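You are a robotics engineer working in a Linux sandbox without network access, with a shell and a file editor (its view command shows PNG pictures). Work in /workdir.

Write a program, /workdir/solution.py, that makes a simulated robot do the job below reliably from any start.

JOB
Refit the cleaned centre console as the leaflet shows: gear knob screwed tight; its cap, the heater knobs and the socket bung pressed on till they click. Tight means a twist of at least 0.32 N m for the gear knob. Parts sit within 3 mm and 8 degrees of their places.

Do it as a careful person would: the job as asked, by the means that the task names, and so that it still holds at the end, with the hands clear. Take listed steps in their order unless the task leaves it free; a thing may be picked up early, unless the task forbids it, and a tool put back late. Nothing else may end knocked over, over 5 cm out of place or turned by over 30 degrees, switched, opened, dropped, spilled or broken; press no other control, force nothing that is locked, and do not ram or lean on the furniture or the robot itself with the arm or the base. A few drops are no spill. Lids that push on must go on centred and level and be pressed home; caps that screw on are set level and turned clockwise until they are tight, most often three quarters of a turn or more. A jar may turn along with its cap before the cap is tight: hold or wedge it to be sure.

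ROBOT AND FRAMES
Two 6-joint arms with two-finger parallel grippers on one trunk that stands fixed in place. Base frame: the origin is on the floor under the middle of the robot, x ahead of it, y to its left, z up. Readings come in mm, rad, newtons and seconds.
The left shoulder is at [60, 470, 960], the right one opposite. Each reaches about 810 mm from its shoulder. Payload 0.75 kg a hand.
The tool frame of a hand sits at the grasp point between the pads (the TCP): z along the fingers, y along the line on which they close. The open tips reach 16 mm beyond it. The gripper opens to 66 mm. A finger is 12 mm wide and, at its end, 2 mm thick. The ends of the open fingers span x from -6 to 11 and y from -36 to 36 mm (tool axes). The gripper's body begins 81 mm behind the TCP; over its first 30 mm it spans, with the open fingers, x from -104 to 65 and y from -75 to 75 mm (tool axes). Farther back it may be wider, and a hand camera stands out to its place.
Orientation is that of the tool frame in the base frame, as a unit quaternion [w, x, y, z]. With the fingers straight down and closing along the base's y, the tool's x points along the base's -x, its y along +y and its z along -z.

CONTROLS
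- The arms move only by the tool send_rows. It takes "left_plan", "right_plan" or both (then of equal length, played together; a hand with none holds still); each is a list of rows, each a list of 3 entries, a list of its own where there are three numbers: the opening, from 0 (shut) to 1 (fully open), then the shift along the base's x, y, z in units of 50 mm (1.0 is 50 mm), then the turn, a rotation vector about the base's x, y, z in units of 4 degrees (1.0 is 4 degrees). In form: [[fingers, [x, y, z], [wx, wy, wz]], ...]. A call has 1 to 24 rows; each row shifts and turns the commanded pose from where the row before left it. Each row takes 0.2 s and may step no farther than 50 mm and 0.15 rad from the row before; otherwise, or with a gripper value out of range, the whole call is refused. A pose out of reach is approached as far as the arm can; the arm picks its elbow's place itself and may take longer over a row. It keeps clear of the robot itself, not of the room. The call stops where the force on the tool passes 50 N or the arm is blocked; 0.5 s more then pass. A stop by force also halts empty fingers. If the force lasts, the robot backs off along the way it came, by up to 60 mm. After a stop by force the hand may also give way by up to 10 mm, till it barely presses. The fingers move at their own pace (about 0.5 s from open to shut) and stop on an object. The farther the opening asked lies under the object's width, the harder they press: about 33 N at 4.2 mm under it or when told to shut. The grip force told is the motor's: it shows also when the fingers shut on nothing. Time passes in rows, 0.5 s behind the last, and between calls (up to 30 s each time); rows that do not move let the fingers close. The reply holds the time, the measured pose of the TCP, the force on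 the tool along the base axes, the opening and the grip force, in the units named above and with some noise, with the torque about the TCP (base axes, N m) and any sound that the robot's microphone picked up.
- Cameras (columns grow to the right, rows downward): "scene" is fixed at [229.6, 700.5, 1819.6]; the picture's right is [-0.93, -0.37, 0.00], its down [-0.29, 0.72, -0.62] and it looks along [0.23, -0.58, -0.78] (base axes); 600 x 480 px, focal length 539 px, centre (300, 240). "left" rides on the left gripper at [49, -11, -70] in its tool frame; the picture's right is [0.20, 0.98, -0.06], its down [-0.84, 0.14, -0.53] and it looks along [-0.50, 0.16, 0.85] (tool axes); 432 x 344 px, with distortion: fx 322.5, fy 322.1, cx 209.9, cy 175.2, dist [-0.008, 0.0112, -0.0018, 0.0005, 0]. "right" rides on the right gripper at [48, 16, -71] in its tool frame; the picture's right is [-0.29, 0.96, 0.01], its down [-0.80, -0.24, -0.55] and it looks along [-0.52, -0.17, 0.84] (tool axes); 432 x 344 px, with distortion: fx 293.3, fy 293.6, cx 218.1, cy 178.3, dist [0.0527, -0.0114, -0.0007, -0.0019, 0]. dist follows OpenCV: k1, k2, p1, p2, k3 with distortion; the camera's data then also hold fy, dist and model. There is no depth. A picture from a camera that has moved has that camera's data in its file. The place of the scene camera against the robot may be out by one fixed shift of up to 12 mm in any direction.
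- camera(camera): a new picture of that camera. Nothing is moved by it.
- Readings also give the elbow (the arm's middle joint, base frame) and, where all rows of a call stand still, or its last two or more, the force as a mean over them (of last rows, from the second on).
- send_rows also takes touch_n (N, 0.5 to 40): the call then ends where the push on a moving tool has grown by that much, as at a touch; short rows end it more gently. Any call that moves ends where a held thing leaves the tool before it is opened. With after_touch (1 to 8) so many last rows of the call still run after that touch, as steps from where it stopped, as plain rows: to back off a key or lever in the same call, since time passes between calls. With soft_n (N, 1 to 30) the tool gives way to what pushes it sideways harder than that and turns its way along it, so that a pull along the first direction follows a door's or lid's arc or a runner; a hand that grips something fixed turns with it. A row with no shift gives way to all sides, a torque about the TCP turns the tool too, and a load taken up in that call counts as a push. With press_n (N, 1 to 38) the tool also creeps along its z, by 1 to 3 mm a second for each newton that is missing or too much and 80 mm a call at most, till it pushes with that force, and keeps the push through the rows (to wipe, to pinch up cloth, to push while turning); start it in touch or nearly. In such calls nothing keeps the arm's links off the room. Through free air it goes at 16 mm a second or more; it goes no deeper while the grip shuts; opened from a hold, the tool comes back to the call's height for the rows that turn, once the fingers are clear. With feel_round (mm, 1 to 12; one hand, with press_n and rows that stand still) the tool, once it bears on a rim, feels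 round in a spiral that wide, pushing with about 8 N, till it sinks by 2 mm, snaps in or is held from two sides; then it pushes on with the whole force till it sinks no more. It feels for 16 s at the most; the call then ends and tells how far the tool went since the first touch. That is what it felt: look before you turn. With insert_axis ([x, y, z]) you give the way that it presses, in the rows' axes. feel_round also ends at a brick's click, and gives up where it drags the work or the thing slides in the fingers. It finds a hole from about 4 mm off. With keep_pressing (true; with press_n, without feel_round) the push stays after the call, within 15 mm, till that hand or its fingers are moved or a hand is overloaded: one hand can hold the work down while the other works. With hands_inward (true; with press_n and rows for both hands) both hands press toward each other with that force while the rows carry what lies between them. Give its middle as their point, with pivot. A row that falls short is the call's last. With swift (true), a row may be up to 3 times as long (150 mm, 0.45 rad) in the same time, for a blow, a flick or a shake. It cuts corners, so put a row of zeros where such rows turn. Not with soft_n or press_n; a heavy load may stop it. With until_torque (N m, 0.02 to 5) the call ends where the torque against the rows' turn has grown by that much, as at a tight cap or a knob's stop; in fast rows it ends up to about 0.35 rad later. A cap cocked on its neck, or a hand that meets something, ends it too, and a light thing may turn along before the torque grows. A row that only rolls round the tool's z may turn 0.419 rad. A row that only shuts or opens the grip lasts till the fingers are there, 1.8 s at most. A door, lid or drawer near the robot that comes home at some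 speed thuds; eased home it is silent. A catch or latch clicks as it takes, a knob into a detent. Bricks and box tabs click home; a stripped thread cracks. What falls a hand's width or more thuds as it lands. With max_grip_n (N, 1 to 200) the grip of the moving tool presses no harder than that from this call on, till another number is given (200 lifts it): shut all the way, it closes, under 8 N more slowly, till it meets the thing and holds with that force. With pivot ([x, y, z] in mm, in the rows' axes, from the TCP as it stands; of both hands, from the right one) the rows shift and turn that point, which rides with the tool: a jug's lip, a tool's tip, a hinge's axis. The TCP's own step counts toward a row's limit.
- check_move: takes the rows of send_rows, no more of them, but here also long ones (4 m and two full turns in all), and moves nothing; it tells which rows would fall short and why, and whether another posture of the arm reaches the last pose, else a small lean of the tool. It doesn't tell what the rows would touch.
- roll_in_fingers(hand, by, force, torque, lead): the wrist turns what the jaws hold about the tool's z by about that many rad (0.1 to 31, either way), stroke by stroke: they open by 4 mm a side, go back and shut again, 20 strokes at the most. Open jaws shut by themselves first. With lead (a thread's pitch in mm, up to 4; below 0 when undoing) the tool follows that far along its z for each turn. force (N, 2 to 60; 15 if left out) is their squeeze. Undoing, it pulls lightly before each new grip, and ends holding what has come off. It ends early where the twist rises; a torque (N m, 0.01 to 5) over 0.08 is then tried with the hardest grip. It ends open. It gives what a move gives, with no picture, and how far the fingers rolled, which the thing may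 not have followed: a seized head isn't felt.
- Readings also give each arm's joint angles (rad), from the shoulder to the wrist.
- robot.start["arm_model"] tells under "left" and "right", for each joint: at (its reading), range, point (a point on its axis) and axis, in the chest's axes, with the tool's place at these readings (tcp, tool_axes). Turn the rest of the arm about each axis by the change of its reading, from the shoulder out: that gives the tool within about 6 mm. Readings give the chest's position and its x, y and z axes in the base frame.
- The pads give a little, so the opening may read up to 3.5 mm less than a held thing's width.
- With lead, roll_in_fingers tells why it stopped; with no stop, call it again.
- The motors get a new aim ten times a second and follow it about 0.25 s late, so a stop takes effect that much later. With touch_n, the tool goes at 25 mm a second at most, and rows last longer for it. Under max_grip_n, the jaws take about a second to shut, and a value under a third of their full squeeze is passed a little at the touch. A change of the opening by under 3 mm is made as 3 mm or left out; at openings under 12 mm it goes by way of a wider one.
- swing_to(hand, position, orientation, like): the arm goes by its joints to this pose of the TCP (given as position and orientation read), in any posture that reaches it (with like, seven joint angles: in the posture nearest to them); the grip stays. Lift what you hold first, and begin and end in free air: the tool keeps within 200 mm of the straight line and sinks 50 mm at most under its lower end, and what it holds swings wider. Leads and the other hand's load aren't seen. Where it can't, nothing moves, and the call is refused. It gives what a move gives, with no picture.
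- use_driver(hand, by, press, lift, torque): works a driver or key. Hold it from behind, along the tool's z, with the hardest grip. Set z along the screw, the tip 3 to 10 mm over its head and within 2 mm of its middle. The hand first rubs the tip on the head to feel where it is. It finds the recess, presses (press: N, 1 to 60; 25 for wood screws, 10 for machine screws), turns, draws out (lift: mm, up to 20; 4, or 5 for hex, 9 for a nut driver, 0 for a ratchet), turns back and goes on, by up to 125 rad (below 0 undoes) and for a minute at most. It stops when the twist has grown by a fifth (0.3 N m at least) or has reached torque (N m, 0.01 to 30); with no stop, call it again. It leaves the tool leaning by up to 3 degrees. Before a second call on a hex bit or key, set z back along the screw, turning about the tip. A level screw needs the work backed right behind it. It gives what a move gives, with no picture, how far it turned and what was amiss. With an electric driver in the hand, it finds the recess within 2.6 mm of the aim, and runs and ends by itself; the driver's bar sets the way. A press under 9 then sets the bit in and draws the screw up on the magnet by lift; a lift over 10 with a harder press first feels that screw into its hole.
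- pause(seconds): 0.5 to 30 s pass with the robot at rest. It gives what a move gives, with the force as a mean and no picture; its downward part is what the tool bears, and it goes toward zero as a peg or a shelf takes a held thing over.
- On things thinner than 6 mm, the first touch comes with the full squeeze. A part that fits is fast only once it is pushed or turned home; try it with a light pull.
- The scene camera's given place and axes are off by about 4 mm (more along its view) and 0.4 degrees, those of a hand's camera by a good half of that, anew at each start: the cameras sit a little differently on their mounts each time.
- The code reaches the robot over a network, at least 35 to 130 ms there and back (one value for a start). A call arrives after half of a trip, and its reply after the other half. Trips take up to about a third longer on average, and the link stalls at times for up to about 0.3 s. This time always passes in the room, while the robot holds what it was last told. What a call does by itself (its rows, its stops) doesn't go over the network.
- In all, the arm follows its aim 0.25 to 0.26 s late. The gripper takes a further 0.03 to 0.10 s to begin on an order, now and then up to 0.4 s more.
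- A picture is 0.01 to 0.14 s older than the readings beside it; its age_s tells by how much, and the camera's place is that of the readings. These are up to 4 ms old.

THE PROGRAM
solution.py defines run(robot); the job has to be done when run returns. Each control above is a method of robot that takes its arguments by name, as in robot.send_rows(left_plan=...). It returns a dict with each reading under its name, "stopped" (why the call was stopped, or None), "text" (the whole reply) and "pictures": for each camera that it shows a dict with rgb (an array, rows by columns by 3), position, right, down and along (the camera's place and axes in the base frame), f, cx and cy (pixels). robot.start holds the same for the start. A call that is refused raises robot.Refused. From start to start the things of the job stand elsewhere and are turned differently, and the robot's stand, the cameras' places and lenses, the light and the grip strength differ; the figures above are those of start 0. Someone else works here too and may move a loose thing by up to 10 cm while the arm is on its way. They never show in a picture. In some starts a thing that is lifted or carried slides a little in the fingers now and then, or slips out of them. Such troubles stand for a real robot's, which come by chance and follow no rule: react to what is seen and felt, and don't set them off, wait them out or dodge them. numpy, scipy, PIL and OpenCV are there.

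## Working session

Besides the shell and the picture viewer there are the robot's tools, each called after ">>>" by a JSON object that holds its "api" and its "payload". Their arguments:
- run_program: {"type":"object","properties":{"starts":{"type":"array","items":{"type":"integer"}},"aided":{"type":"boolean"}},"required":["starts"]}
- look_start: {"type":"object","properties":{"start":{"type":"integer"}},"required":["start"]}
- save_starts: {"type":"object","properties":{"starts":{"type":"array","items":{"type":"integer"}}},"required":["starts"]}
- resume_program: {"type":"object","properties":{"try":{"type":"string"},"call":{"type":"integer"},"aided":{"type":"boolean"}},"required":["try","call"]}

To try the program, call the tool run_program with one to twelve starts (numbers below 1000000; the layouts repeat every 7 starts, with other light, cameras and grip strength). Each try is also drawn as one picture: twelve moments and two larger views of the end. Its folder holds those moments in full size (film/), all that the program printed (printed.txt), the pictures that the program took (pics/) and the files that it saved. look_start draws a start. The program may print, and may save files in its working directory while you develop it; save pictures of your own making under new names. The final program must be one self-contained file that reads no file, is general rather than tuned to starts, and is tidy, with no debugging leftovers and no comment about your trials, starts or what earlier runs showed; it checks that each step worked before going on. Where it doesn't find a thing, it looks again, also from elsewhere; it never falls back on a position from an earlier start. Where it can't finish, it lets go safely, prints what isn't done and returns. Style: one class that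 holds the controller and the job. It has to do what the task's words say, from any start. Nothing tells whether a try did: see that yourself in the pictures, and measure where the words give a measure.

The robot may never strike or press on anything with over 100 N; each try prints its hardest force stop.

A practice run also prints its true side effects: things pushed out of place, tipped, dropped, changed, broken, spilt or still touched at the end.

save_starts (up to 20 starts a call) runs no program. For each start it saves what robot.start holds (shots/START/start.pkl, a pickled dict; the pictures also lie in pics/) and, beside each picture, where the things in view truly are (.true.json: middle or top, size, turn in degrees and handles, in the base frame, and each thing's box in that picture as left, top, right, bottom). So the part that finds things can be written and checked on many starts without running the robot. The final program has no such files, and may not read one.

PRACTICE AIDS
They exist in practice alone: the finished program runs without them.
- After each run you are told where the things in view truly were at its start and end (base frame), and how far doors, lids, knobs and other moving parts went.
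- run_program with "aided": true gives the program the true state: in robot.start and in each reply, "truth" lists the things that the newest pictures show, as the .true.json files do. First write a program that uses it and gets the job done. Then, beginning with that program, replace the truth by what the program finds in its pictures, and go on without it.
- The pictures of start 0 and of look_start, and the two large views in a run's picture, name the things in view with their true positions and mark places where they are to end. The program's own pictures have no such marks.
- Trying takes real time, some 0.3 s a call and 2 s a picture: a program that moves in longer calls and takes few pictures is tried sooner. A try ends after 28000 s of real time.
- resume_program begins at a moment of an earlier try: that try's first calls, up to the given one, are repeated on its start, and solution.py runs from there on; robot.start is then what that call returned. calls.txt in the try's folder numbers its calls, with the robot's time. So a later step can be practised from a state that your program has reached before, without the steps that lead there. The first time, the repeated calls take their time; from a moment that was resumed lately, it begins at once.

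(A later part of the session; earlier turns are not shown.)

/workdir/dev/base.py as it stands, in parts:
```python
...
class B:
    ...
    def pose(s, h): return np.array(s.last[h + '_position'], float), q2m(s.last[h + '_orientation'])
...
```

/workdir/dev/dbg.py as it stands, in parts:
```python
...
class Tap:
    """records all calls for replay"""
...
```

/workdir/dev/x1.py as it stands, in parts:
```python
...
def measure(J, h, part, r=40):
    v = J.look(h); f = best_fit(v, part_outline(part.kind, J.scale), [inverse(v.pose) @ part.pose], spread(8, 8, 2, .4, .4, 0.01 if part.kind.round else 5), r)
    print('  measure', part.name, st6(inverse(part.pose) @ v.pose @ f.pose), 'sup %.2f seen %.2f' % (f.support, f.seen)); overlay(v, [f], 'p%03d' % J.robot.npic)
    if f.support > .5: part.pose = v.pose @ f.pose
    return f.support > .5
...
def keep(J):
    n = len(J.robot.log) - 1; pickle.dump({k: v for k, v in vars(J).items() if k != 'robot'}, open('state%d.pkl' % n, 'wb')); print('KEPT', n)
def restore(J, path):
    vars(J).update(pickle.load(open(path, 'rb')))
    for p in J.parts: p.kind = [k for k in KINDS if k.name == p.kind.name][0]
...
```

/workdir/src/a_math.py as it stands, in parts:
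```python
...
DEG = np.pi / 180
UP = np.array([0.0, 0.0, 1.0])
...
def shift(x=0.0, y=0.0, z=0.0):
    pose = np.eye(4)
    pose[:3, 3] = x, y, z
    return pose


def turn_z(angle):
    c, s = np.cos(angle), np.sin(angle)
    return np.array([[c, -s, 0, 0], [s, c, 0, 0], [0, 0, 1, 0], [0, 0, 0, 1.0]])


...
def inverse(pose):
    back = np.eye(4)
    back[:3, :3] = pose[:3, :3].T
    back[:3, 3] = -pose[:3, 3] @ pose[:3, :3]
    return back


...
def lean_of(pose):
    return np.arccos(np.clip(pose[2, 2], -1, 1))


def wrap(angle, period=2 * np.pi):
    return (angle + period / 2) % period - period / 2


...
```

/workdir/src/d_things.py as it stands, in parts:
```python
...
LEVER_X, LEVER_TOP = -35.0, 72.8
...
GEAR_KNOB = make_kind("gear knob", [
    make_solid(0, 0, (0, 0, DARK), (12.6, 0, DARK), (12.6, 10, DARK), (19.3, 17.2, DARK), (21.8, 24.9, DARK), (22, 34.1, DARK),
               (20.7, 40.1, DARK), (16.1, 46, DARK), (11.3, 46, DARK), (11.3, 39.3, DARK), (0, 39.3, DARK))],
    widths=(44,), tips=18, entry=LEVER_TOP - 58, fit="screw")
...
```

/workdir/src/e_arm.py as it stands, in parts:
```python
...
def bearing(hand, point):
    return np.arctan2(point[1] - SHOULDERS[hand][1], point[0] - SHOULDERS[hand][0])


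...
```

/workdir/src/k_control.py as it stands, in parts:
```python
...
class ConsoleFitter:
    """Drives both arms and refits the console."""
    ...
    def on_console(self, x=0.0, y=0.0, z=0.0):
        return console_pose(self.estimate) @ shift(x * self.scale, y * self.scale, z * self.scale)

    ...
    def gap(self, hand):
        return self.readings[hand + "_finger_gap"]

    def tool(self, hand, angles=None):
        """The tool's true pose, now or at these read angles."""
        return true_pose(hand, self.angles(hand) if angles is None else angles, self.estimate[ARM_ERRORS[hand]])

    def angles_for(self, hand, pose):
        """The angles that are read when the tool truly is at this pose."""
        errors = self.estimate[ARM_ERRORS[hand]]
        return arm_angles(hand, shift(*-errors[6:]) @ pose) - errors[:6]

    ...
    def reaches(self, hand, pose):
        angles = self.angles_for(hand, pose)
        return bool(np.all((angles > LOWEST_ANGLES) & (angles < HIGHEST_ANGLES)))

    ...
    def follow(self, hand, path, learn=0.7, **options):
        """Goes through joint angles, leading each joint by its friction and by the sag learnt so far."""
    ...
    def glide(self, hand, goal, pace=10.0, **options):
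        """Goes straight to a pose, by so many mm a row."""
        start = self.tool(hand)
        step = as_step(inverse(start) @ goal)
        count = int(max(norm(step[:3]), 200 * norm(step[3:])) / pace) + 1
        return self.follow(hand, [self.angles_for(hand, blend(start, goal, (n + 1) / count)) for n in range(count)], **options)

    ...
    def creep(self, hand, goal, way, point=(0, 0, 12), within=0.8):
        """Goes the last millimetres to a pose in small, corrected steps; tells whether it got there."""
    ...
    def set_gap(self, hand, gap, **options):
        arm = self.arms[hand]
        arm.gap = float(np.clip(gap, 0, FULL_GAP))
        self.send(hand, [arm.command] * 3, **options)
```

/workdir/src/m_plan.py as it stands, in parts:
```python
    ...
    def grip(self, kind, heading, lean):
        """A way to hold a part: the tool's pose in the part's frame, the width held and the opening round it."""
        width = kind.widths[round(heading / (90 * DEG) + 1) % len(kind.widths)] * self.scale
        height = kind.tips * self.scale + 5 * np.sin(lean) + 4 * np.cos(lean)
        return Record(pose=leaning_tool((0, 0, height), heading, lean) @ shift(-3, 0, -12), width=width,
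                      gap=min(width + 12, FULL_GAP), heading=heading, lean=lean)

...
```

```bash
cd /workdir && cat dev/build.py dev/dbg.py dev/x1.py dev/x2.py dev/lib.py
```

```text
import sys,glob
src=''.join(open(f).read() for f in sorted(glob.glob('/workdir/src/[a-z]_*.py')))
for extra in sys.argv[1:]: src+='\n\n'+open(extra).read()
compile(src,'solution.py','exec')
open('/workdir/solution.py','w').write(src)
import pickle, time, traceback
np.set_printoptions(precision=2, suppress=True, linewidth=200)
class Tap:
    """records all calls for replay"""
    def __init__(s, robot): s.r = robot; s.start = robot.start; s.Refused = robot.Refused; s.log = [('start', {}, robot.start)]; s.npic = 0
    def __getattr__(s, name):
        def call(**kw):
            rep = getattr(s.r, name)(**kw); s.log.append((name, kw, rep)); s.npic += name == 'camera'
            extra = {k: v for k, v in rep.items() if k not in s.start and k != 'truth' and 'allow a turn' not in k and 'so far' not in k and 'mean' not in k}
            if name != 'camera' and (rep['stopped'] or [k for k in extra if 'mean' not in k]): print('   !', len(s.log) - 1, rep['stopped'], extra)
            return rep
        return call
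    def save(s): pickle.dump(s.log, open('log.pkl', 'wb'))
def overlay(view, fits, name, scale=2):
    im = np.ascontiguousarray(cv2.resize((255 * (view.rgb / 255) ** .7).astype('u1'), None, fx=scale, fy=scale, interpolation=cv2.INTER_CUBIC))
    for f in fits:
        if not f.count: continue
        for u, c in zip(project(view, carry(f.pose, f.edges[:, :3])), f.on_edge):
            cv2.circle(im, tuple(np.int32(((u + .5) * scale - .5) * 16).tolist()), 20, (0, 255, 0) if c > .5 else (255, 0, 0), -1, 16, 4)
    cv2.imwrite(name + '.jpg', im[::-1, ::-1, ::-1])
def st6(T): return as_step(T) / [1, 1, 1, DEG, DEG, DEG]
def setup(J, robot, hands=('left', 'right')):
    c = robot.start['truth'][0]; k = c['size'][0] / 400
    true = np.array([*c['centre'][:2], c['foot_top_z'][0] + 45 * k, c['yaw'] * DEG, k])
    J.first_estimate[30:] = true + [8, -8, 10, .02, -.02]; J.estimate = J.first_estimate.copy()
    for h in hands:
        sg = 1 if h == 'left' else -1
        for x, up, turn, lean, gap in ((-130, 130, 0, 0, 66), (-150, 60, 50, 0, 44), (-150, 60, -50, 0, 66), (-90, 60, 0, 25, 34)):
            p = J.on_console(sg * x, 0, 0)[:3, 3]; hd = bearing(h, p) + turn * DEG
            for ln in range(lean, 50, 2):
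                T = leaning_tool(p + UP * up, hd, ln * DEG); C = T @ J.mount(h); d = C[:3, :3] @ [0, -.1, 1]
                T[:3, 3] += p - (C[:3, 3] + d * (p[2] - C[2, 3]) / d[2])
                if J.reaches(h, T): break
            J.arms[h].gap = gap; J.travel(h, T); e = st6(inverse(T) @ J.tool(h)); t = time.time(); v = J.look(h); ok = J.sight_console(v)
            print(h, ln, 'arrive', e, ok, (J.estimate[30:] - true) * [1, 1, 1, 57, 100], J.estimate[ARM_ERRORS[h]][:6] / DEG, J.estimate[MOUNT_ERRORS[h]][:3], round(time.time() - t, 1))
    names = {'gear gaiter': GAITER, 'gaiter collar': COLLAR}
    for t in robot.start['truth'][1:]:
        kind = names.get(t['name']) or [q for q in KINDS if q.name in t['name']][0]
        J.parts.append(Record(kind=kind, name=t['name'], pose=shift(*t['centre'][:2], J.table) @ turn_z(t['yaw'] * DEG)))
def measure(J, h, part, r=40):
    v = J.look(h); f = best_fit(v, part_outline(part.kind, J.scale), [inverse(v.pose) @ part.pose], spread(8, 8, 2, .4, .4, 0.01 if part.kind.round else 5), r)
    print('  measure', part.name, st6(inverse(part.pose) @ v.pose @ f.pose), 'sup %.2f seen %.2f' % (f.support, f.seen)); overlay(v, [f], 'p%03d' % J.robot.npic)
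    if f.support > .5: part.pose = v.pose @ f.pose
    return f.support > .5
def inhand(J, h, console=False):
    arm = J.arms[h]; part = arm.part; v = J.look(h); M = J.mount(h)
    A = adjoint(inverse(arm.hold) @ shift(3, 0, 10)); cov = A @ spread(2, .5, 2, 1, 4, 1) @ A.T
    f = best_fit(v, part_outline(part.kind, J.scale), [inverse(M) @ arm.hold], cov, 12)
    print('  inhand', st6(inverse(arm.hold) @ M @ f.pose), 'sup %.2f seen %.2f' % (f.support, f.seen), 'sd', np.sqrt(np.diag(np.linalg.inv(f.info + np.linalg.inv(cov)))) / [1, 1, 1, DEG, DEG, DEG], 'gap', J.gap(h))
    overlay(v, [f], 'p%03d' % J.robot.npic)
    if f.support > .4: arm.hold = M @ f.pose
    part.pose = J.tool(h) @ arm.hold
    if console:
        b = inverse(J.on_console()) @ J.tool(h); ok = J.sight_console(v); print('  console', ok, (inverse(J.on_console()) @ J.tool(h) - b)[:3, 3], J.sightings[-1].slide)
def pick(J, part, end, entry):
    for _ in range(3):
        pl = min((J.plan(h, part, part.pose, end, entry) for h in J.arms), key=lambda p: p.cost); h = pl.hand; arm = J.arms[h]; arm.gap = 66
        print(part.name, h, 'lean', pl.grip.lean / DEG, 'call', len(J.robot.log))
        J.travel(h, part.pose @ pl.grip.pose @ shift(z=-45))
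        if measure(J, h, part): break
        t = min((t for t in J.robot.camera(camera='scene')['truth'] if t['name'] == part.name), key=lambda t: norm(t['centre'][:2] - part.pose[:2, 3]))
        part.pose = shift(*t['centre'][:2], J.table) @ turn_z(t['yaw'] * DEG)
    arm.gap = pl.grip.gap; G = part.pose @ pl.grip.pose
    J.glide(h, G @ shift(z=-22))
    e = (J.tool(h) - G)[:3, 3]; n = len(J.robot.log)
    J.creep(h, G, G[:3, 2]); e = (J.tool(h) - G)[:3, 3]; J.set_gap(h, 0, max_grip_n=5 if part.kind is CUP_LINER else 200); print('  gap', J.gap(h), pl.grip.width, e, len(J.robot.log) - n - 1, (J.tool(h) - G)[:3, 3])
    arm.part, arm.hold = part, inverse(J.tool(h)) @ part.pose
    J.glide(h, J.raised(h, J.tool(h), G[2, 3] + 30)); inhand(J, h)
    return pl
def place(J, pl, e, deeper=3):
    h = pl.hand; arm = J.arms[h]; part = arm.part; rel = inverse(J.on_console()) @ pl.end
    seat = lambda: J.on_console() @ rel; goal = lambda z: shift(z=z) @ seat() @ inverse(arm.hold)
    J.travel(h, J.raised(h, goal(e + 25), 0)); J.glide(h, goal(e + 12)); inhand(J, h, True)
    foot = arm.hold[:3, 3]; n = len(J.robot.log)
    def show(t): print('   ', t, st6(inverse(seat() @ turn_z(bearing(h, seat()[:3, 3]) - yaw_of(seat()))) @ J.tool(h) @ arm.hold @ turn_z(bearing(h, seat()[:3, 3]) - yaw_of(seat()))).round(1), (J.readings[h + '_force'] @ turn_z(bearing(h, seat()[:3, 3]))[:3, :3]).round(0))
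    J.creep(h, goal(e + 2.5), -UP, foot); show('crept %d e=%.1f' % (len(J.robot.log) - n, e)); spare = J.miss(h, goal(0), -UP, foot)[0]
    while True:
        ahead = J.miss(h, goal(0), -UP, foot)[0]
        if ahead < -1 or ahead - spare > 8: break
        st = 4 if ahead > e - 8 or ahead < 15 else 10
        J.nudge(h, -UP, st); spare -= st; show('in %.0f' % spare)
    if part.kind.fit == 'click':
        rest = arm.command; J.sounds = ''
        for F in range(4, 33, 4): J.lean_on(h, rest, F); show('F %d' % F)
        J.send(h, [rest])
    if part.kind.fit == 'screw': return
    J.glide(h, J.tool(h), learn=0)
    J.set_gap(h, J.gap(h) + 10); arm.part = None; part.pose = seat()
    J.glide(h, J.tool(h) @ shift(z=-45)); J.set_gap(h, 66); measure(J, h, part, 15)
def keep(J):
    n = len(J.robot.log) - 1; pickle.dump({k: v for k, v in vars(J).items() if k != 'robot'}, open('state%d.pkl' % n, 'wb')); print('KEPT', n)
def restore(J, path):
    vars(J).update(pickle.load(open(path, 'rb')))
    for p in J.parts: p.kind = [k for k in KINDS if k.name == p.kind.name][0]
def run(robot):
    robot = Tap(robot); J = ConsoleFitter(robot)
    try: main(J, robot)
    except Exception: traceback.print_exc(file=__import__('sys').stdout)
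    robot.save()
def main(J, robot):
    setup(J, robot, ('right', 'left'))
    for i in (0, 6, 9, 12, 13, 14):
        kind, at = STEPS[i]; part = [p for p in J.parts if p.kind is kind and p.pose[2, 3] < J.table + 5][0]; e = kind.entry * J.scale
        place(J, pick(J, part, J.on_console(*at), e), e, 12 if kind.fit == 'click' else 3)
    keep(J)
import glob, sys, pickle, json, time
sys.path.insert(0,'/workdir/dev')
from mont import mont
import geo
for f in sorted(glob.glob('/workdir/src/[a-z]_*.py')): exec(compile(open(f).read(), f, 'exec')) if f[-3:]=='.py' and f.split('/')[-1][0]<'k' else None
def draw(view, items, scale=2, gamma=0.7):
    im=np.ascontiguousarray(cv2.resize((255*(view.rgb/255)**gamma).astype('u1'),None,fx=scale,fy=scale,interpolation=cv2.INTER_CUBIC))
    for pose,pts,col in items:
        uv=project(view,carry(pose,pts[:,:3]))
        for i,u in enumerate(uv):
            c=col if isinstance(col,tuple) else ((0,255,0) if col[i]>.5 else (255,0,0))
            if abs(u).max()<2000: cv2.circle(im,tuple(np.int32(((u+.5)*scale-.5)*16).tolist()),int(8*max(scale,1.5)),c,-1,16,4)
    return im
def T_of(p,R):
    T=shift(*p); T[:3,:3]=R; return T
def tool_of(r,h): return T_of(r[h+'_position'],geo.q2m(r[h+'_orientation']))
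def gn(res, x, nprior, its=3, c=0.7, eps=1e-4):
    """IRLS Gauss-Newton; the first nprior residuals are not robustified"""
    x=np.array(x,float)
    for _ in range(its):
        r=res(x); J=np.array([(res(x+eps*e)-r)/eps for e in np.eye(len(x))]).T; d=np.zeros(len(x))
        for _ in range(8):
            w=1/(1+((r+J@d)/c)**2); w[:nprior]=1
            H=J.T@(J*w[:,None])+1e-9*np.eye(len(x)); d=-np.linalg.solve(H,J.T@(w*r))
        x=x+d
    return Record(x=x,fun=res(x),sd=np.sqrt(np.diag(np.linalg.inv(H))))
```

View /workdir/start0/pics/000_scene.png

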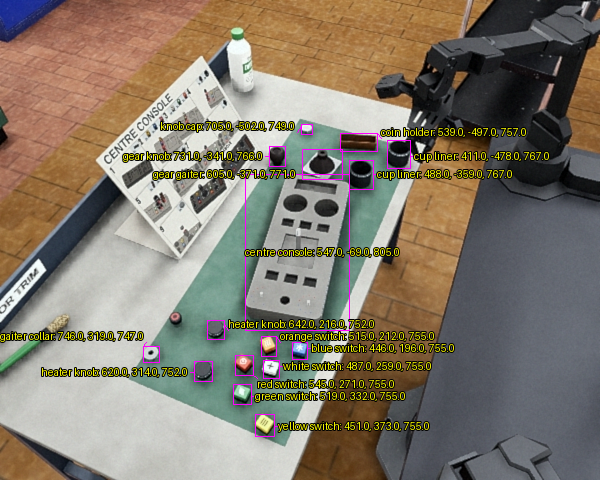

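```bash
cd /workdir && ls runs/014_start0 && sed -n 1,200p runs/014_start0/printed.txt | cut -c1-170
```

```text
calls.txt
film
film.png
log.pkl
p009.jpg
p010.jpg
p011.jpg
p012.jpg
p013.jpg
p014.jpg
p015.jpg
p016.jpg
p017.jpg
p018.jpg
p019.jpg
p020.jpg
p021.jpg
p022.jpg
p023.jpg
p024.jpg
p025.jpg
p026.jpg
p027.jpg
p028.jpg
p029.jpg
p030.jpg
p031.jpg
pics
printed.txt
solution.py
state207.pkl
right 0 arrive [ 2.57  0.16  6.8  -1.21  1.13  0.06] True [-9.91 -2.17  4.38  3.15 -2.57] [-0.32  0.   -0.    1.07  0.13  3.7 ] [-2.19 -1.83 -2.26] 1.5
right 0 arrive [ 2.57  1.78  3.26 -1.45  0.61  0.06] True [-3.65  1.44  1.59  0.79 -0.38] [-0.14 -0.11 -0.06  1.1   0.28  6.29] [-2.23 -1.84 -2.28] 0.5
right 0 arrive [ 1.65 -2.24  1.72 -0.11 -0.87 -0.3 ] True [-1.96  1.32  0.73  0.32 -0.68] [-0.09  0.01  0.01  1.06  0.02  6.88] [-2.22 -1.84 -2.35] 0.7
right 25 arrive [-0.26  0.41 -0.55 -0.69  0.24 -0.15] True [-1.78  1.4   1.38  0.17 -0.66] [-0.08  0.01 -0.13  1.06  0.23  7.05] [-2.22 -1.85 -2.32] 0.6
left 0 arrive [ 4.25  0.67 11.58 -0.65  1.22 -0.13] True [-0.71  0.32  1.45  0.1  -0.67] [-0.12 -0.01 -0.    0.09 -0.07  1.92] [-0.29  0.59  2.22] 0.6
left 4 arrive [ 0.57  1.61  6.84 -1.87  0.17  0.59] True [ 0.77  0.3   0.86 -0.22 -0.51] [ 0.22  0.05 -0.02 -0.01 -0.07  2.58] [-0.3   0.58  2.26] 0.6
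left 0 arrive [ 0.94 -2.56  3.79  0.28 -0.85 -0.24] True [ 0.59  0.31  0.84 -0.2  -0.41] [ 0.22  0.02  0.02 -0.13 -0.03  2.61] [-0.32  0.57  2.29] 0.7
left 25 arrive [ 0.62  2.86  2.41 -0.93  0.32 -0.26] True [ 0.82  0.47  1.02 -0.28 -0.4 ] [ 0.34 -0.13  0.25 -0.22 -0.12  2.81] [-0.32  0.57  2.3 ] 0.6
red switch left lean 32.0 call 19
  measure red switch [-0.24 -0.5  -0.46 -0.   -0.02 -0.14] sup 0.86 seen 1.00
  gap 26.8 27.975582921816283 [0.18 0.27 0.33] 6 [ 0.49 -0.22  0.73]
  inhand [ 3.    0.47 -1.17  0.27 -1.07 -0.18] sup 0.80 seen 0.74 sd [0.64 0.28 0.34 0.65 0.74 0.85] gap 26.8
  inhand [-3.1   0.15  1.16 -0.1   2.19  0.18] sup 0.77 seen 0.72 sd [0.63 0.25 0.28 0.61 0.7  0.86] gap 26.8
  console True [-0.12 -0.01  0.22] 0.05
    crept 4 e=15.1 [-0.3  0.5 16.2  1.5  1.1  0.2] [-4. -1.  3.]
    in 12 [ 0.5  0.9 14.4  1.7  0.9  0.1] [-0. -1.  4.]
    in 8 [ 0.4  0.5 12.   1.5  1.   0. ] [-6. -1.  6.]
    in 4 [ 0.7  0.5 11.9  1.6  0.8 -0.1] [-2. -0.  8.]
    in 0 [ 0.8  0.6 11.8  1.4  0.7 -0.2] [-15.  -1.  12.]
  measure red switch [-0.17 -0.59 -0.16 -0.02  0.02  0.09] sup 0.62 seen 1.00
heater knob left lean 20.0 call 47
  measure heater knob [-1.02  0.16  0.62  0.08 -0.02 -0.  ] sup 0.91 seen 1.00
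  gap 35.0 36.60969068281039 [-0.33 -0.13  0.29] 5 [ 1.48 -0.02  0.69]
  inhand [-0.14  1.42 -0.79  1.2  -0.29 -0.02] sup 0.75 seen 0.67 sd [0.27 0.55 0.58 0.68 0.59 1.  ] gap 35.0
  inhand [ 0.11  0.67 -0.69  0.04 -0.04  0.  ] sup 0.88 seen 0.69 sd [0.22 0.47 0.34 0.46 0.55 1.  ] gap 35.0
  console False [0. 0. 0.] 0
    crept 4 e=11.8 [-0.  -0.  12.8  0.3 -0.  -0.3] [ 4. -1.  1.]
    in 9 [ 1.1  0.1 11.6  0.3 -0.3 -0.3] [ 2. -0.  4.]
    in 5 [ 1.   0.4  7.6  0.3 -0.3 -0.3] [ 1. -1.  3.]
    in 1 [ 0.5  0.3  3.8  0.3 -0.3 -0.3] [ 2. -1.  4.]
    in -3 [ 0.8  0.3  0.8  0.3 -0.4 -0.3] [ 2. -1.  3.]
    in -7 [ 1.5  0.1  0.5  0.3 -0.6 -0.3] [-9.  0.  7.]
    in -11 [ 1.6  0.2  0.3  0.2 -0.6 -0.2] [-11.  -0.  12.]
   ! 71 None {'heard': 'snap'}
    F 4 [ 1.3  0.4 -1.   0.3 -0.4 -0.3] [-16.  -0.  13.]
    F 8 [ 1.3  0.4 -1.1  0.2 -0.5 -0.2] [-7. -1. 19.]
    F 12 [ 1.3  0.5 -1.1  0.2 -0.5 -0.2] [-5.  0. 20.]
    F 16 [ 1.4  0.5 -1.2  0.1 -0.7 -0.1] [ 4. -0. 23.]
    F 20 [ 1.4  0.5 -1.2  0.1 -0.6 -0.2] [-11.  -1.  25.]
    F 24 [ 1.5  0.5 -1.3  0.  -0.7 -0.2] [ 9. -0. 30.]
    F 28 [ 1.5  0.5 -1.3  0.  -0.7 -0.2] [-5. -1. 32.]
    F 32 [ 1.5  0.5 -1.3  0.  -0.7 -0.2] [-7. -0. 33.]
  measure heater knob [-0.55 -0.32  0.29  0.07 -0.01  0.  ] sup 0.90 seen 1.00
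cup liner right lean 16.0 call 85
  measure cup liner [-1.36  0.67 -0.49 -0.05  0.09  0.  ] sup 0.78 seen 0.97
  gap 57.4 62.45182528244125 [-0.4   0.55  1.05] 4 [0.5  0.65 1.15]
  inhand [ 1.55  2.99 -3.    0.96 -0.1   0.01] sup 0.44 seen 0.86 sd [0.93 0.24 0.56 0.32 0.73 1.  ] gap 57.4
  inhand [ 2.23  0.62 -0.25  0.71 -1.55 -0.11] sup 0.52 seen 0.90 sd [0.38 0.35 0.34 0.43 0.37 1.  ] gap 57.4
  console True [ 0.11  0.   -0.06] 0.05
    crept 2 e=38.8 [ 0.1  0.3 42.  -0.3 -1.  -0. ] [ 2. -0.  3.]
    in 38 [-0.8  0.9 37.8 -0.3 -1.  -0.1] [ 2. -1.  3.]
    in 34 [-0.1  0.8 34.9 -0.3 -1.1 -0.1] [2. 0. 4.]
    in 30 [ 1.6  0.3 34.1 -0.4 -1.6  0.1] [ 0. -0.  4.]
    in 26 [ 3.8  0.5 33.  -0.4 -2.  -0. ] [-2. -2.  6.]
    in 22 [ 5.8  0.  31.5 -0.5 -2.5  0.1] [-3. -1.  7.]
  measure cup liner [-3.15 -2.04 -0.74  0.01 -0.03 -0.  ] sup 0.31 seen 0.78
gear gaiter right lean 24.0 call 111
  measure gear gaiter [-0.82  0.31 -0.27  0.05  0.06  0.09] sup 0.94 seen 0.72
  gap 27.2 27.564659720818863 [0.1  0.32 1.1 ] 5 [0.2  1.21 1.  ]
  inhand [-1.39  0.34 -0.76  0.01  0.38 -0.12] sup 0.75 seen 0.58 sd [0.13 0.43 0.27 0.39 0.26 0.51] gap 27.2
  inhand [ 0.02 -0.19  0.14 -0.24 -0.37  0.08] sup 0.82 seen 0.59 sd [0.15 0.4  0.26 0.41 0.25 0.54] gap 27.2
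  console True [ 0.14 -0.07  0.03] 0.05
    crept 7 e=84.8 [-0.  -0.  87.2  0.2  0.2 -0.7] [21.  0.  0.]
    in 83 [-0.7  0.1 80.5  0.2  0.5 -0.7] [25.  1.  0.]
    in 79 [-0.9  0.1 77.1  0.2  0.5 -0.7] [25.  1.  0.]
    in 75 [-0.9  0.5 74.5  0.3  0.5 -0.7] [24.  1. -0.]
    in 65 [-0.8  0.4 64.8  0.3  0.5 -0.6] [23. -0. -0.]
    in 55 [-2.2  0.3 53.3  0.2  0.5 -0.5] [25.  1. -1.]
    in 45 [-2.4  0.3 45.4  0.2  0.3 -0.5] [21. -0. -0.]
    in 35 [-1.   0.3 38.2  0.2 -0.2 -0.4] [21.  1. -1.]
    in 25 [-0.7  0.4 32.6  0.3 -0.4 -0.5] [14. -0. -1.]
    in 15 [ 0.1 -0.9 27.8  0.  -0.8 -0.7] [ 8. -1.  2.]
  measure gear gaiter [ 0.25 -0.83 -0.25  0.03 -0.01  0.21] sup 0.87 seen 0.66
gaiter collar left lean 36.0 call 146
  measure gaiter collar [-1.87 -0.71 -0.97  0.    0.01  0.  ] sup 0.90 seen 1.00
  gap 30.4 32.329231377961115 [-0.47 -0.26  0.53] 7 [-0.17 -0.45  0.73]
  inhand [ 0.52  0.03  0.87 -0.21 -0.04 -0.04] sup 0.72 seen 0.81 sd [0.2  0.69 0.29 0.53 0.69 1.  ] gap 30.4
  inhand [ 0.21  0.73 -1.45 -2.67  0.56 -0.02] sup 0.79 seen 0.81 sd [0.21 0.82 0.28 0.73 0.75 1.  ] gap 30.4
  console True [ 0.08 -0.17 -0.02] 0.05
    crept 2 e=26.7 [-0.3 -0.7 30.2 -0.1  3.2  0.1] [-6. -0.  3.]
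    in 26 [ 0.2 -0.4 28.3 -0.2  3.1  0.1] [ 3. -0.  3.]
    in 22 [ 0.3 -0.6 24.7 -0.1  2.9 -0. ] [ 3. -0.  4.]
    in 18 [-0.1 -0.5 21.4 -0.1  2.8 -0. ] [4. 1. 3.]
    in 14 [ 0.1 -0.6 17.  -0.1  2.9 -0. ] [4. 1. 3.]
    in 4 [ 0.3 -0.4  8.1 -0.1  2.8 -0. ] [2. 0. 3.]
    in 0 [ 0.6 -0.5  4.3 -0.1  2.8 -0. ] [2. 0. 4.]
    in -4 [ 0.5 -0.5  0.  -0.1  2.9 -0. ] [2. 1. 3.]
    in -8 [ 1.2 -0.6 -0.6 -0.1  2.5  0.1] [8. 1. 8.]
    in -12 [ 1.4 -0.5 -0.7 -0.1  2.5  0.1] [ 2.  1. 12.]
  measure gaiter collar [ 0.2   0.85 -0.41  0.03  0.01  0.  ] sup 0.73 seen 1.00
gear knob right lean 28.0 call 180
  measure gear knob [-0.33  1.06 -0.83 -0.05 -0.01 -0.  ] sup 0.90 seen 1.00
  gap 45.8 47.40444551388712 [-0.73 -0.24  0.63] 4 [ 1.17 -0.24  0.63]
  inhand [-0.02  1.65  0.37  0.12  0.16  0.01] sup 0.76 seen 0.84 sd [0.21 0.26 0.17 0.38 0.33 1.  ] gap 45.8
  inhand [ 0.09  0.17 -0.05  0.05 -0.07 -0.01] sup 0.73 seen 0.84 sd [0.21 0.25 0.18 0.37 0.34 1.  ] gap 45.8
  console True [-0.01  0.06 -0.04] 0.05
    crept 9 e=15.9 [ 0.4  0.3 17.3  0.4 -0.5  0.1] [1. 0. 1.]
    in 13 [ 1.   0.4 15.1  0.3 -0.6  0.1] [6. 0. 2.]
    in 9 [ 1.2  0.3 14.   0.3 -0.7  0.1] [4. 0. 2.]
    in 5 [ 1.2  0.1 11.3  0.1 -0.8  0.3] [ 0. -0.  6.]
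    in 1 [ 1.6  0.1 11.1  0.  -0.9  0.4] [ 5.  0. 10.]
KEPT 207
```

```bash
cd /workdir && cat dev/mont.py && python -c "
import cv2,numpy as np
ims=[cv2.imread('runs/014_start0/p%03d.jpg'%i) for i in (17,18,19,20)]
cv2.imwrite('tmp/m.png',np.vstack([np.hstack(ims[:2]),np.hstack(ims[2:])]))"
```

```text
import sys, numpy as np, cv2
def mont(ims, out, cols=3, scale=1.0, rot=False, labels=None):
    L=[]
    for i,im in enumerate(ims):
        if isinstance(im,str): im=cv2.imread(im)[:,:,::-1]
        if im.ndim==2: im=np.dstack([im]*3)
        im=np.clip(im,0,255).astype(np.uint8)
        if rot: im=im[::-1,::-1]
        im=np.ascontiguousarray(cv2.resize(np.ascontiguousarray(im),None,fx=scale,fy=scale,interpolation=cv2.INTER_CUBIC if scale>1 else cv2.INTER_AREA))
        if labels is not None: cv2.putText(im,str(labels[i]),(4,14),0,0.5,(255,255,0),1)
        L.append(im)
    h=max(i.shape[0] for i in L); w=max(i.shape[1] for i in L)
    rows=(len(L)+cols-1)//cols
    M=np.zeros((rows*h,min(cols,len(L))*w,3),np.uint8)
    for k,i in enumerate(L): M[k//cols*h:k//cols*h+i.shape[0],k%cols*w:k%cols*w+i.shape[1]]=i
    cv2.imwrite(out,M[:,:,::-1])
if __name__=='__main__':
    mont(sys.argv[5:],sys.argv[1],int(sys.argv[2]),float(sys.argv[3]),int(sys.argv[4]),[a.split('/')[-1][:-4] for a in sys.argv[5:]])
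```

View /workdir/tmp/m.png

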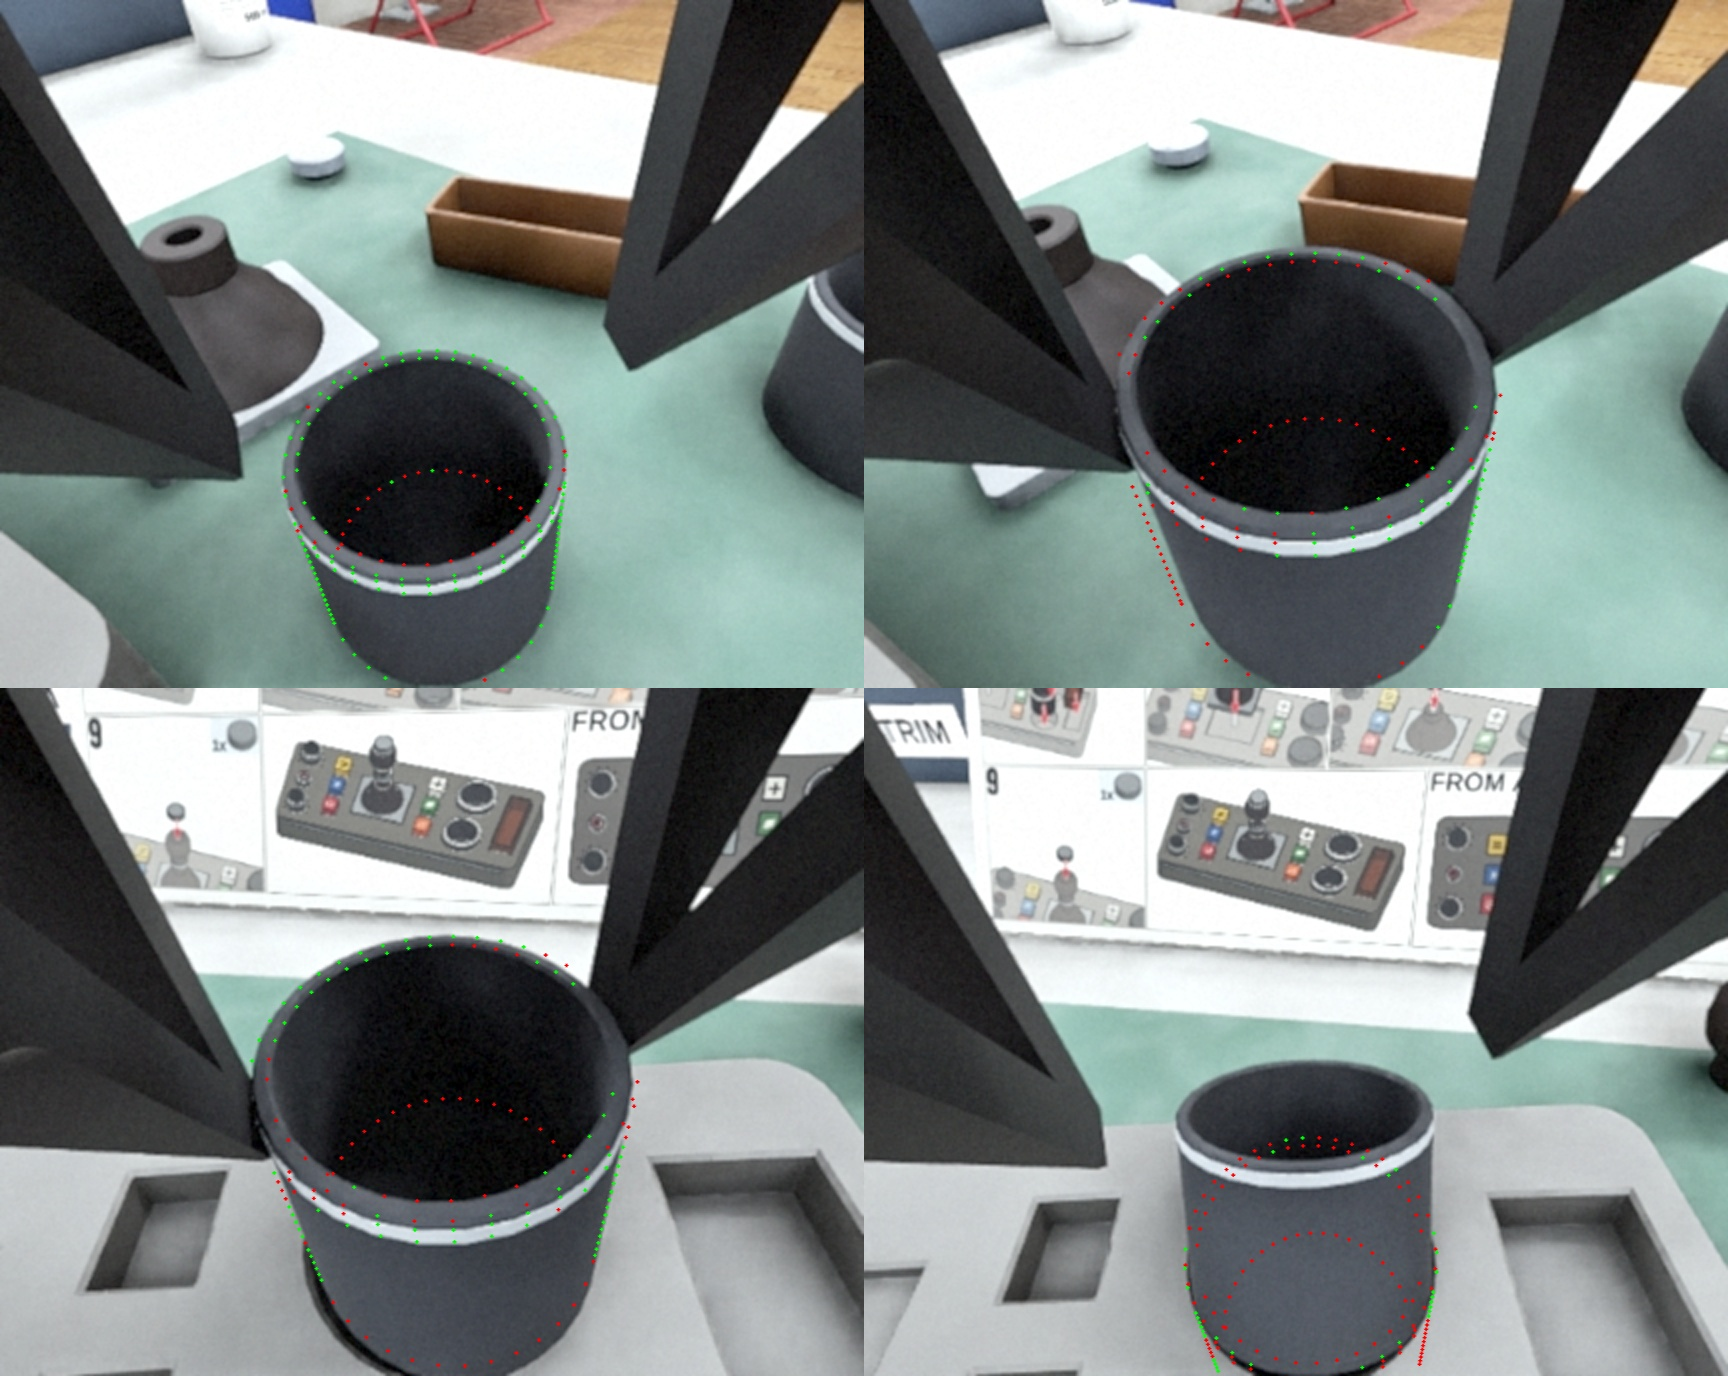

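```bash
cd /workdir && cat > dev/x4.py <<'EOF'
def main(J, robot):
    restore(J, '/workdir/runs/014_start0/state207.pkl'); J.readings.update(robot.start)
    h = 'right'; arm = J.arms[h]; part = arm.part
    axis = J.on_console(LEVER_X, 0, 0); b = bearing(h, axis[:3, 3])
    def head(): z = J.tool(h)[:3, 1]; return wrap(np.arctan2(z[1], z[0]) - np.pi / 2 - b) / DEG
    def show(t):
        P = J.tool(h) @ arm.hold
        print('  ', t, len(robot.log) - 1, 'head %.1f' % head(), (P[:3, 3] - axis[:3, 3]).round(1), 'tilt %.1f' % (lean_of(P) / DEG), np.round(J.readings[h + '_force']), np.array(J.readings[h + '_ft_torque']), J.gap(h))
    def orbit(T, a): return shift(*axis[:3, 3]) @ turn_z(a * DEG) @ shift(*-axis[:3, 3]) @ T
    show('start')
    J.glide(h, shift(z=-2) @ J.tool(h), learn=0); show('eased')
    T0 = J.tool(h); h0 = head()
    ok = [a for a in range(-90, 91, 5) if J.reaches(h, orbit(T0, a))]; print('range', ok[0], ok[-1], h0)
    for a in range(-10, ok[0] - 1, -10):
        J.follow(h, [J.angles_for(h, orbit(T0, a + 5)), J.angles_for(h, orbit(T0, a))], learn=0, until_torque=0.5); show('turn %d' % a)
    part.pose = shift(*axis[:2, 3], (J.tool(h) @ arm.hold)[2, 3])
    for stroke in range(12):
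        J.set_gap(h, 62); arm.part = None
        g = J.grip(GEAR_KNOB, 0, 40 * DEG)
        at = lambda a: shift(*axis[:2, 3], part.pose[2, 3]) @ turn_z(b + a * DEG) @ g.pose
        ok = [a for a in range(-90, 91, 5) if J.reaches(h, at(a))]
        J.follow(h, [J.angles_for(h, at(a)) for a in np.linspace(head(), ok[-1], 14)])
        J.creep(h, at(ok[-1]), -UP)
        measure(J, h, part, 15); print('STROKE', stroke, ok[0], ok[-1], 'height %.1f' % ((part.pose[2, 3] - axis[2, 3]) / J.scale), [t for t in robot.log[-1][2]['truth'] if t['name'] in ('gear knob', 'centre console')])
        J.set_gap(h, 0); arm.part = part; arm.hold = inverse(J.tool(h)) @ part.pose; show('gripped')
        done = True
        for a in range(ok[-1] - 20, ok[0] - 1, -20):
            done = J.follow(h, [J.angles_for(h, at(a + d)) for d in (15, 10, 5, 0)], learn=0, until_torque=0.5); show('turn %d' % a)
            if not done: print(robot.log[-1][2]['text']); break
        if not done: break
    keep(J)
EOF
python dev/build.py dev/dbg.py dev/x1.py dev/x4.py
```

```text
(no output)
```

>>> {"api": "resume_program", "payload": {"try": "014_start0", "call": 207, "aided": true}}

```text
start 0: the program crashed; ended at 250 s after 0 calls; force stops 0; side effects: console knob is still touched; picture: runs/015_start0/film.png
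truly, at the start (base frame, mm): centre console middle [547.0, -69.0, 805.0], turned -80.0 degrees; red switch middle [545.0, 271.0, 755.0], turned -105.0 degrees; blue switch middle [446.0, 196.0, 755.0], turned -82.0 degrees; yellow switch middle [451.0, 373.0, 755.0], turned -102.0 degrees; orange switch middle [515.0, 212.0, 755.0], turned -132.0 degrees; green switch middle [519.0, 332.0, 755.0], turned -91.0 degrees; white switch middle [487.0, 259.0, 755.0], turned -85.0 degrees; cup liner middle [488.0, -359.0, 767.0], turned -78.0 degrees; cup liner middle [411.0, -478.0, 767.0], turned -82.0 degrees; coin holder middle [539.0, -497.0, 757.0], turned -74.0 degrees; gear gaiter middle [605.0, -371.0, 771.0], turned -100.0 degrees; gaiter collar middle [746.0, 319.0, 747.0], turned -89.0 degrees; gear knob middle [731.0, -341.0, 766.0], turned -93.0 degrees; knob cap middle [705.0, -502.0, 749.0], turned -100.0 degrees; heater knob middle [642.0, 216.0, 752.0], turned -97.0 degrees; heater knob middle [620.0, 314.0, 752.0], turned -83.0 degrees
truly, at the end (base frame, mm): centre console middle [547.0, -70.0, 805.0], turned -80.0 degrees; red switch middle [571.0, 58.0, 789.0], turned -80.0 degrees; blue switch middle [446.0, 196.0, 755.0], turned -82.0 degrees; yellow switch middle [451.0, 373.0, 755.0], turned -102.0 degrees; orange switch middle [515.0, 212.0, 755.0], turned -132.0 degrees; green switch middle [519.0, 332.0, 755.0], turned -91.0 degrees; white switch middle [487.0, 259.0, 755.0], turned -85.0 degrees; cup liner middle [613.0, -173.0, 805.0], turned -17.0 degrees; cup liner middle [411.0, -478.0, 767.0], turned -82.0 degrees; coin holder middle [539.0, -497.0, 757.0], turned -74.0 degrees; gear gaiter middle [541.0, -33.0, 813.0], turned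 -80.0 degrees; gaiter collar middle [541.0, -33.0, 847.0], turned -125.0 degrees; gear knob middle [541.0, -32.0, 889.0], turned -65.0 degrees; knob cap middle [705.0, -502.0, 749.0], turned -100.0 degrees; heater knob middle [570.0, 118.0, 801.0], turned -110.0 degrees; heater knob middle [620.0, 314.0, 752.0], turned -83.0 degrees
Traceback (most recent call last):
  File "solution.py", line 1071, in run
    robot = Tap(robot); J = ConsoleFitter(robot)
                            ~~~~~~~~~~~~~^^^^^^^
  File "solution.py", line 675, in __init__
    mount = inverse(self.read_pose(hand)) @ make_view(robot.start["pictures"][hand]).stated
                                                      ~~~~~~~~~~~~~~~~~~~~~~~^^^^^^
KeyError: 'left'
```

```bash
cd /workdir && python - <<'EOF'
s=open('dev/x1.py').read()
s=s.replace("robot = Tap(robot); J = ConsoleFitter(robot)","robot = Tap(robot); J = ConsoleFitter(robot) if 'left' in robot.start['pictures'] and 'right' in robot.start['pictures'] else object.__new__(ConsoleFitter); J.robot = robot")
open('dev/x1.py','w').write(s)
EOF
python dev/build.py dev/dbg.py dev/x1.py dev/x4.py
```

```text
(no output)
```

>>> {"api": "resume_program", "payload": {"try": "014_start0", "call": 207, "aided": true}}

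```text
start 0: the program ran to its end; ended at 374 s after 91 calls; force stops 0; side effects: console knob is still touched; console knob was turned back after it was tightened; picture: runs/016_start0/film.png
truly, at the start (base frame, mm): centre console middle [547.0, -69.0, 805.0], turned -80.0 degrees; red switch middle [545.0, 271.0, 755.0], turned -105.0 degrees; blue switch middle [446.0, 196.0, 755.0], turned -82.0 degrees; yellow switch middle [451.0, 373.0, 755.0], turned -102.0 degrees; orange switch middle [515.0, 212.0, 755.0], turned -132.0 degrees; green switch middle [519.0, 332.0, 755.0], turned -91.0 degrees; white switch middle [487.0, 259.0, 755.0], turned -85.0 degrees; cup liner middle [488.0, -359.0, 767.0], turned -78.0 degrees; cup liner middle [411.0, -478.0, 767.0], turned -82.0 degrees; coin holder middle [539.0, -497.0, 757.0], turned -74.0 degrees; gear gaiter middle [605.0, -371.0, 771.0], turned -100.0 degrees; gaiter collar middle [746.0, 319.0, 747.0], turned -89.0 degrees; gear knob middle [731.0, -341.0, 766.0], turned -93.0 degrees; knob cap middle [705.0, -502.0, 749.0], turned -100.0 degrees; heater knob middle [642.0, 216.0, 752.0], turned -97.0 degrees; heater knob middle [620.0, 314.0, 752.0], turned -83.0 degrees
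truly, at the end (base frame, mm): centre console middle [535.0, -73.0, 807.0], turned -76.0 degrees; red switch middle [550.0, 55.0, 790.0], turned -76.0 degrees; blue switch middle [446.0, 196.0, 755.0], turned -82.0 degrees; yellow switch middle [451.0, 373.0, 755.0], turned -102.0 degrees; orange switch middle [515.0, 212.0, 755.0], turned -132.0 degrees; green switch middle [519.0, 332.0, 755.0], turned -91.0 degrees; white switch middle [487.0, 259.0, 755.0], turned -85.0 degrees; cup liner middle [608.0, -171.0, 806.0], turned -12.0 degrees; cup liner middle [411.0, -478.0, 767.0], turned -82.0 degrees; coin holder middle [539.0, -497.0, 757.0], turned -74.0 degrees; gear gaiter middle [527.0, -36.0, 815.0], turned -76.0 degrees; gaiter collar middle [528.0, -36.0, 849.0], turned -120.0 degrees; gear knob middle [528.0, -35.0, 888.0], turned -90.0 degrees; knob cap middle [705.0, -502.0, 749.0], turned -100.0 degrees; heater knob middle [544.0, 116.0, 802.0], turned -106.0 degrees; heater knob middle [620.0, 314.0, 752.0], turned -83.0 degrees
, 127.0], 'yaw': -78.0, 'tilt': 0, 'foot_top_z': [741.0, 869.0]}, {'name': 'gear knob', 'centre': [529.0, -34.0, 886.0], 'size': [47.0, 47.0, 50.0], 'yaw': -1.0, 'tilt': 0, 'foot_top_z': [861.0, 911.0]}]
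   gripped 78 head 56.3 [-12.2  -0.7  71.2] tilt 0.2 [5. 8. 8.] [-0.05  0.41  0.09] 43.8
   turn 35 79 head 37.9 [-14.9   1.   69.8] tilt 2.4 [17. 16. -6.] [-0.3  -0.77  0.24] 43.6
   turn 15 80 head 18.3 [-16.2   0.5  69.7] tilt 2.8 [16. 17. -8.] [-0.54 -0.63  0.15] 43.6
   turn -5 81 head -2.0 [-16.1   0.9  69.4] tilt 3.1 [ 2.  3. -4.] [-0.35 -0.54  0.12] 43.6
   turn -25 82 head -21.4 [-16.7  -0.2  69.2] tilt 2.8 [ -8. -11.  -3.] [-0.62 -0.55  0.19] 43.6
   turn -45 83 head -42.6 [-14.2   0.   69.6] tilt 2.3 [-17. -21.   1.] [-0.27 -0.02  0.25] 43.6
  measure gear knob [-4.63 -2.9  -0.33  0.05  0.06  0.  ] sup 0.76 seen 0.91
STROKE 7 -55 55 height 65.8 [{'name': 'centre console', 'centre': [533.0, -73.0, 805.0], 'size': [432.0, 173.0, 127.0], 'yaw': -76.0, 'tilt': 0, 'foot_top_z': [741.0, 869.0]}, {'name': 'gear knob', 'centre': [524.0, -36.0, 886.0], 'size': [47.0, 47.0, 50.0], 'yaw': -71.0, 'tilt': 0, 'foot_top_z': [861.0, 911.0]}]
   gripped 90 head 55.9 [-16.9  -3.6  70.8] tilt 0.2 [-17.  -4.  14.] [-0.13  0.65  0.01] 42.8
   ! 91 stopped in row 5 (right hand): the torque grew by the amount asked; the commanded pose is now the measured one {'stopped in row 5 (right hand)': 'the torque grew by the amount asked; the commanded pose is now the measured one'}
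   turn 35 91 head 39.4 [-20.6   1.3  69.2] tilt 5.9 [-10.  -7.  -2.] [ 0.26 -0.84 -0.21] 42.6
clock: 374.0
left_position: [312.9, 561.5, 1045.9]
left_orientation: [0.013, -0.011, 1.0, -0.002]
left_force: [-1.1, 0.0, -0.5]
left_ft_torque: [-0.04, 0.02, 0.01]
left_finger_gap: 66.0
left_grip_force: 0.1
left_joint angles: [-0.356, -0.312, 0.0, 1.944, 0.012, 1.485, -0.335]
left_elbow: [27.0, 458.0, 1264.0]
right_position: [528.3, -23.7, 894.8]
right_orientation: [-0.284, 0.669, -0.662, -0.183]
right_force: [-10.3, -6.7, -2.1]
right_ft_torque: [0.26, -0.84, -0.21]
right_finger_gap: 42.6
right_grip_force: 32.6
right_joint angles: [0.63, 0.801, 0.0, 1.028, 0.597, 0.857, -1.246]
right_elbow: [268.0, -319.1, 1126.1]
right joints allow a turn about the tool's z of: [4.189, -1.745]
chest position: [-0.1, 0.1, 960.1]
chest axes: [[1.0, -0.0001, 0.0001], [0.0001, 1.0, 0.0], [-0.0001, 0.0, 1.0]]
stopped in row 5 (right hand): the torque grew by the amount asked; the commanded pose is now the measured one
KEPT 91
```

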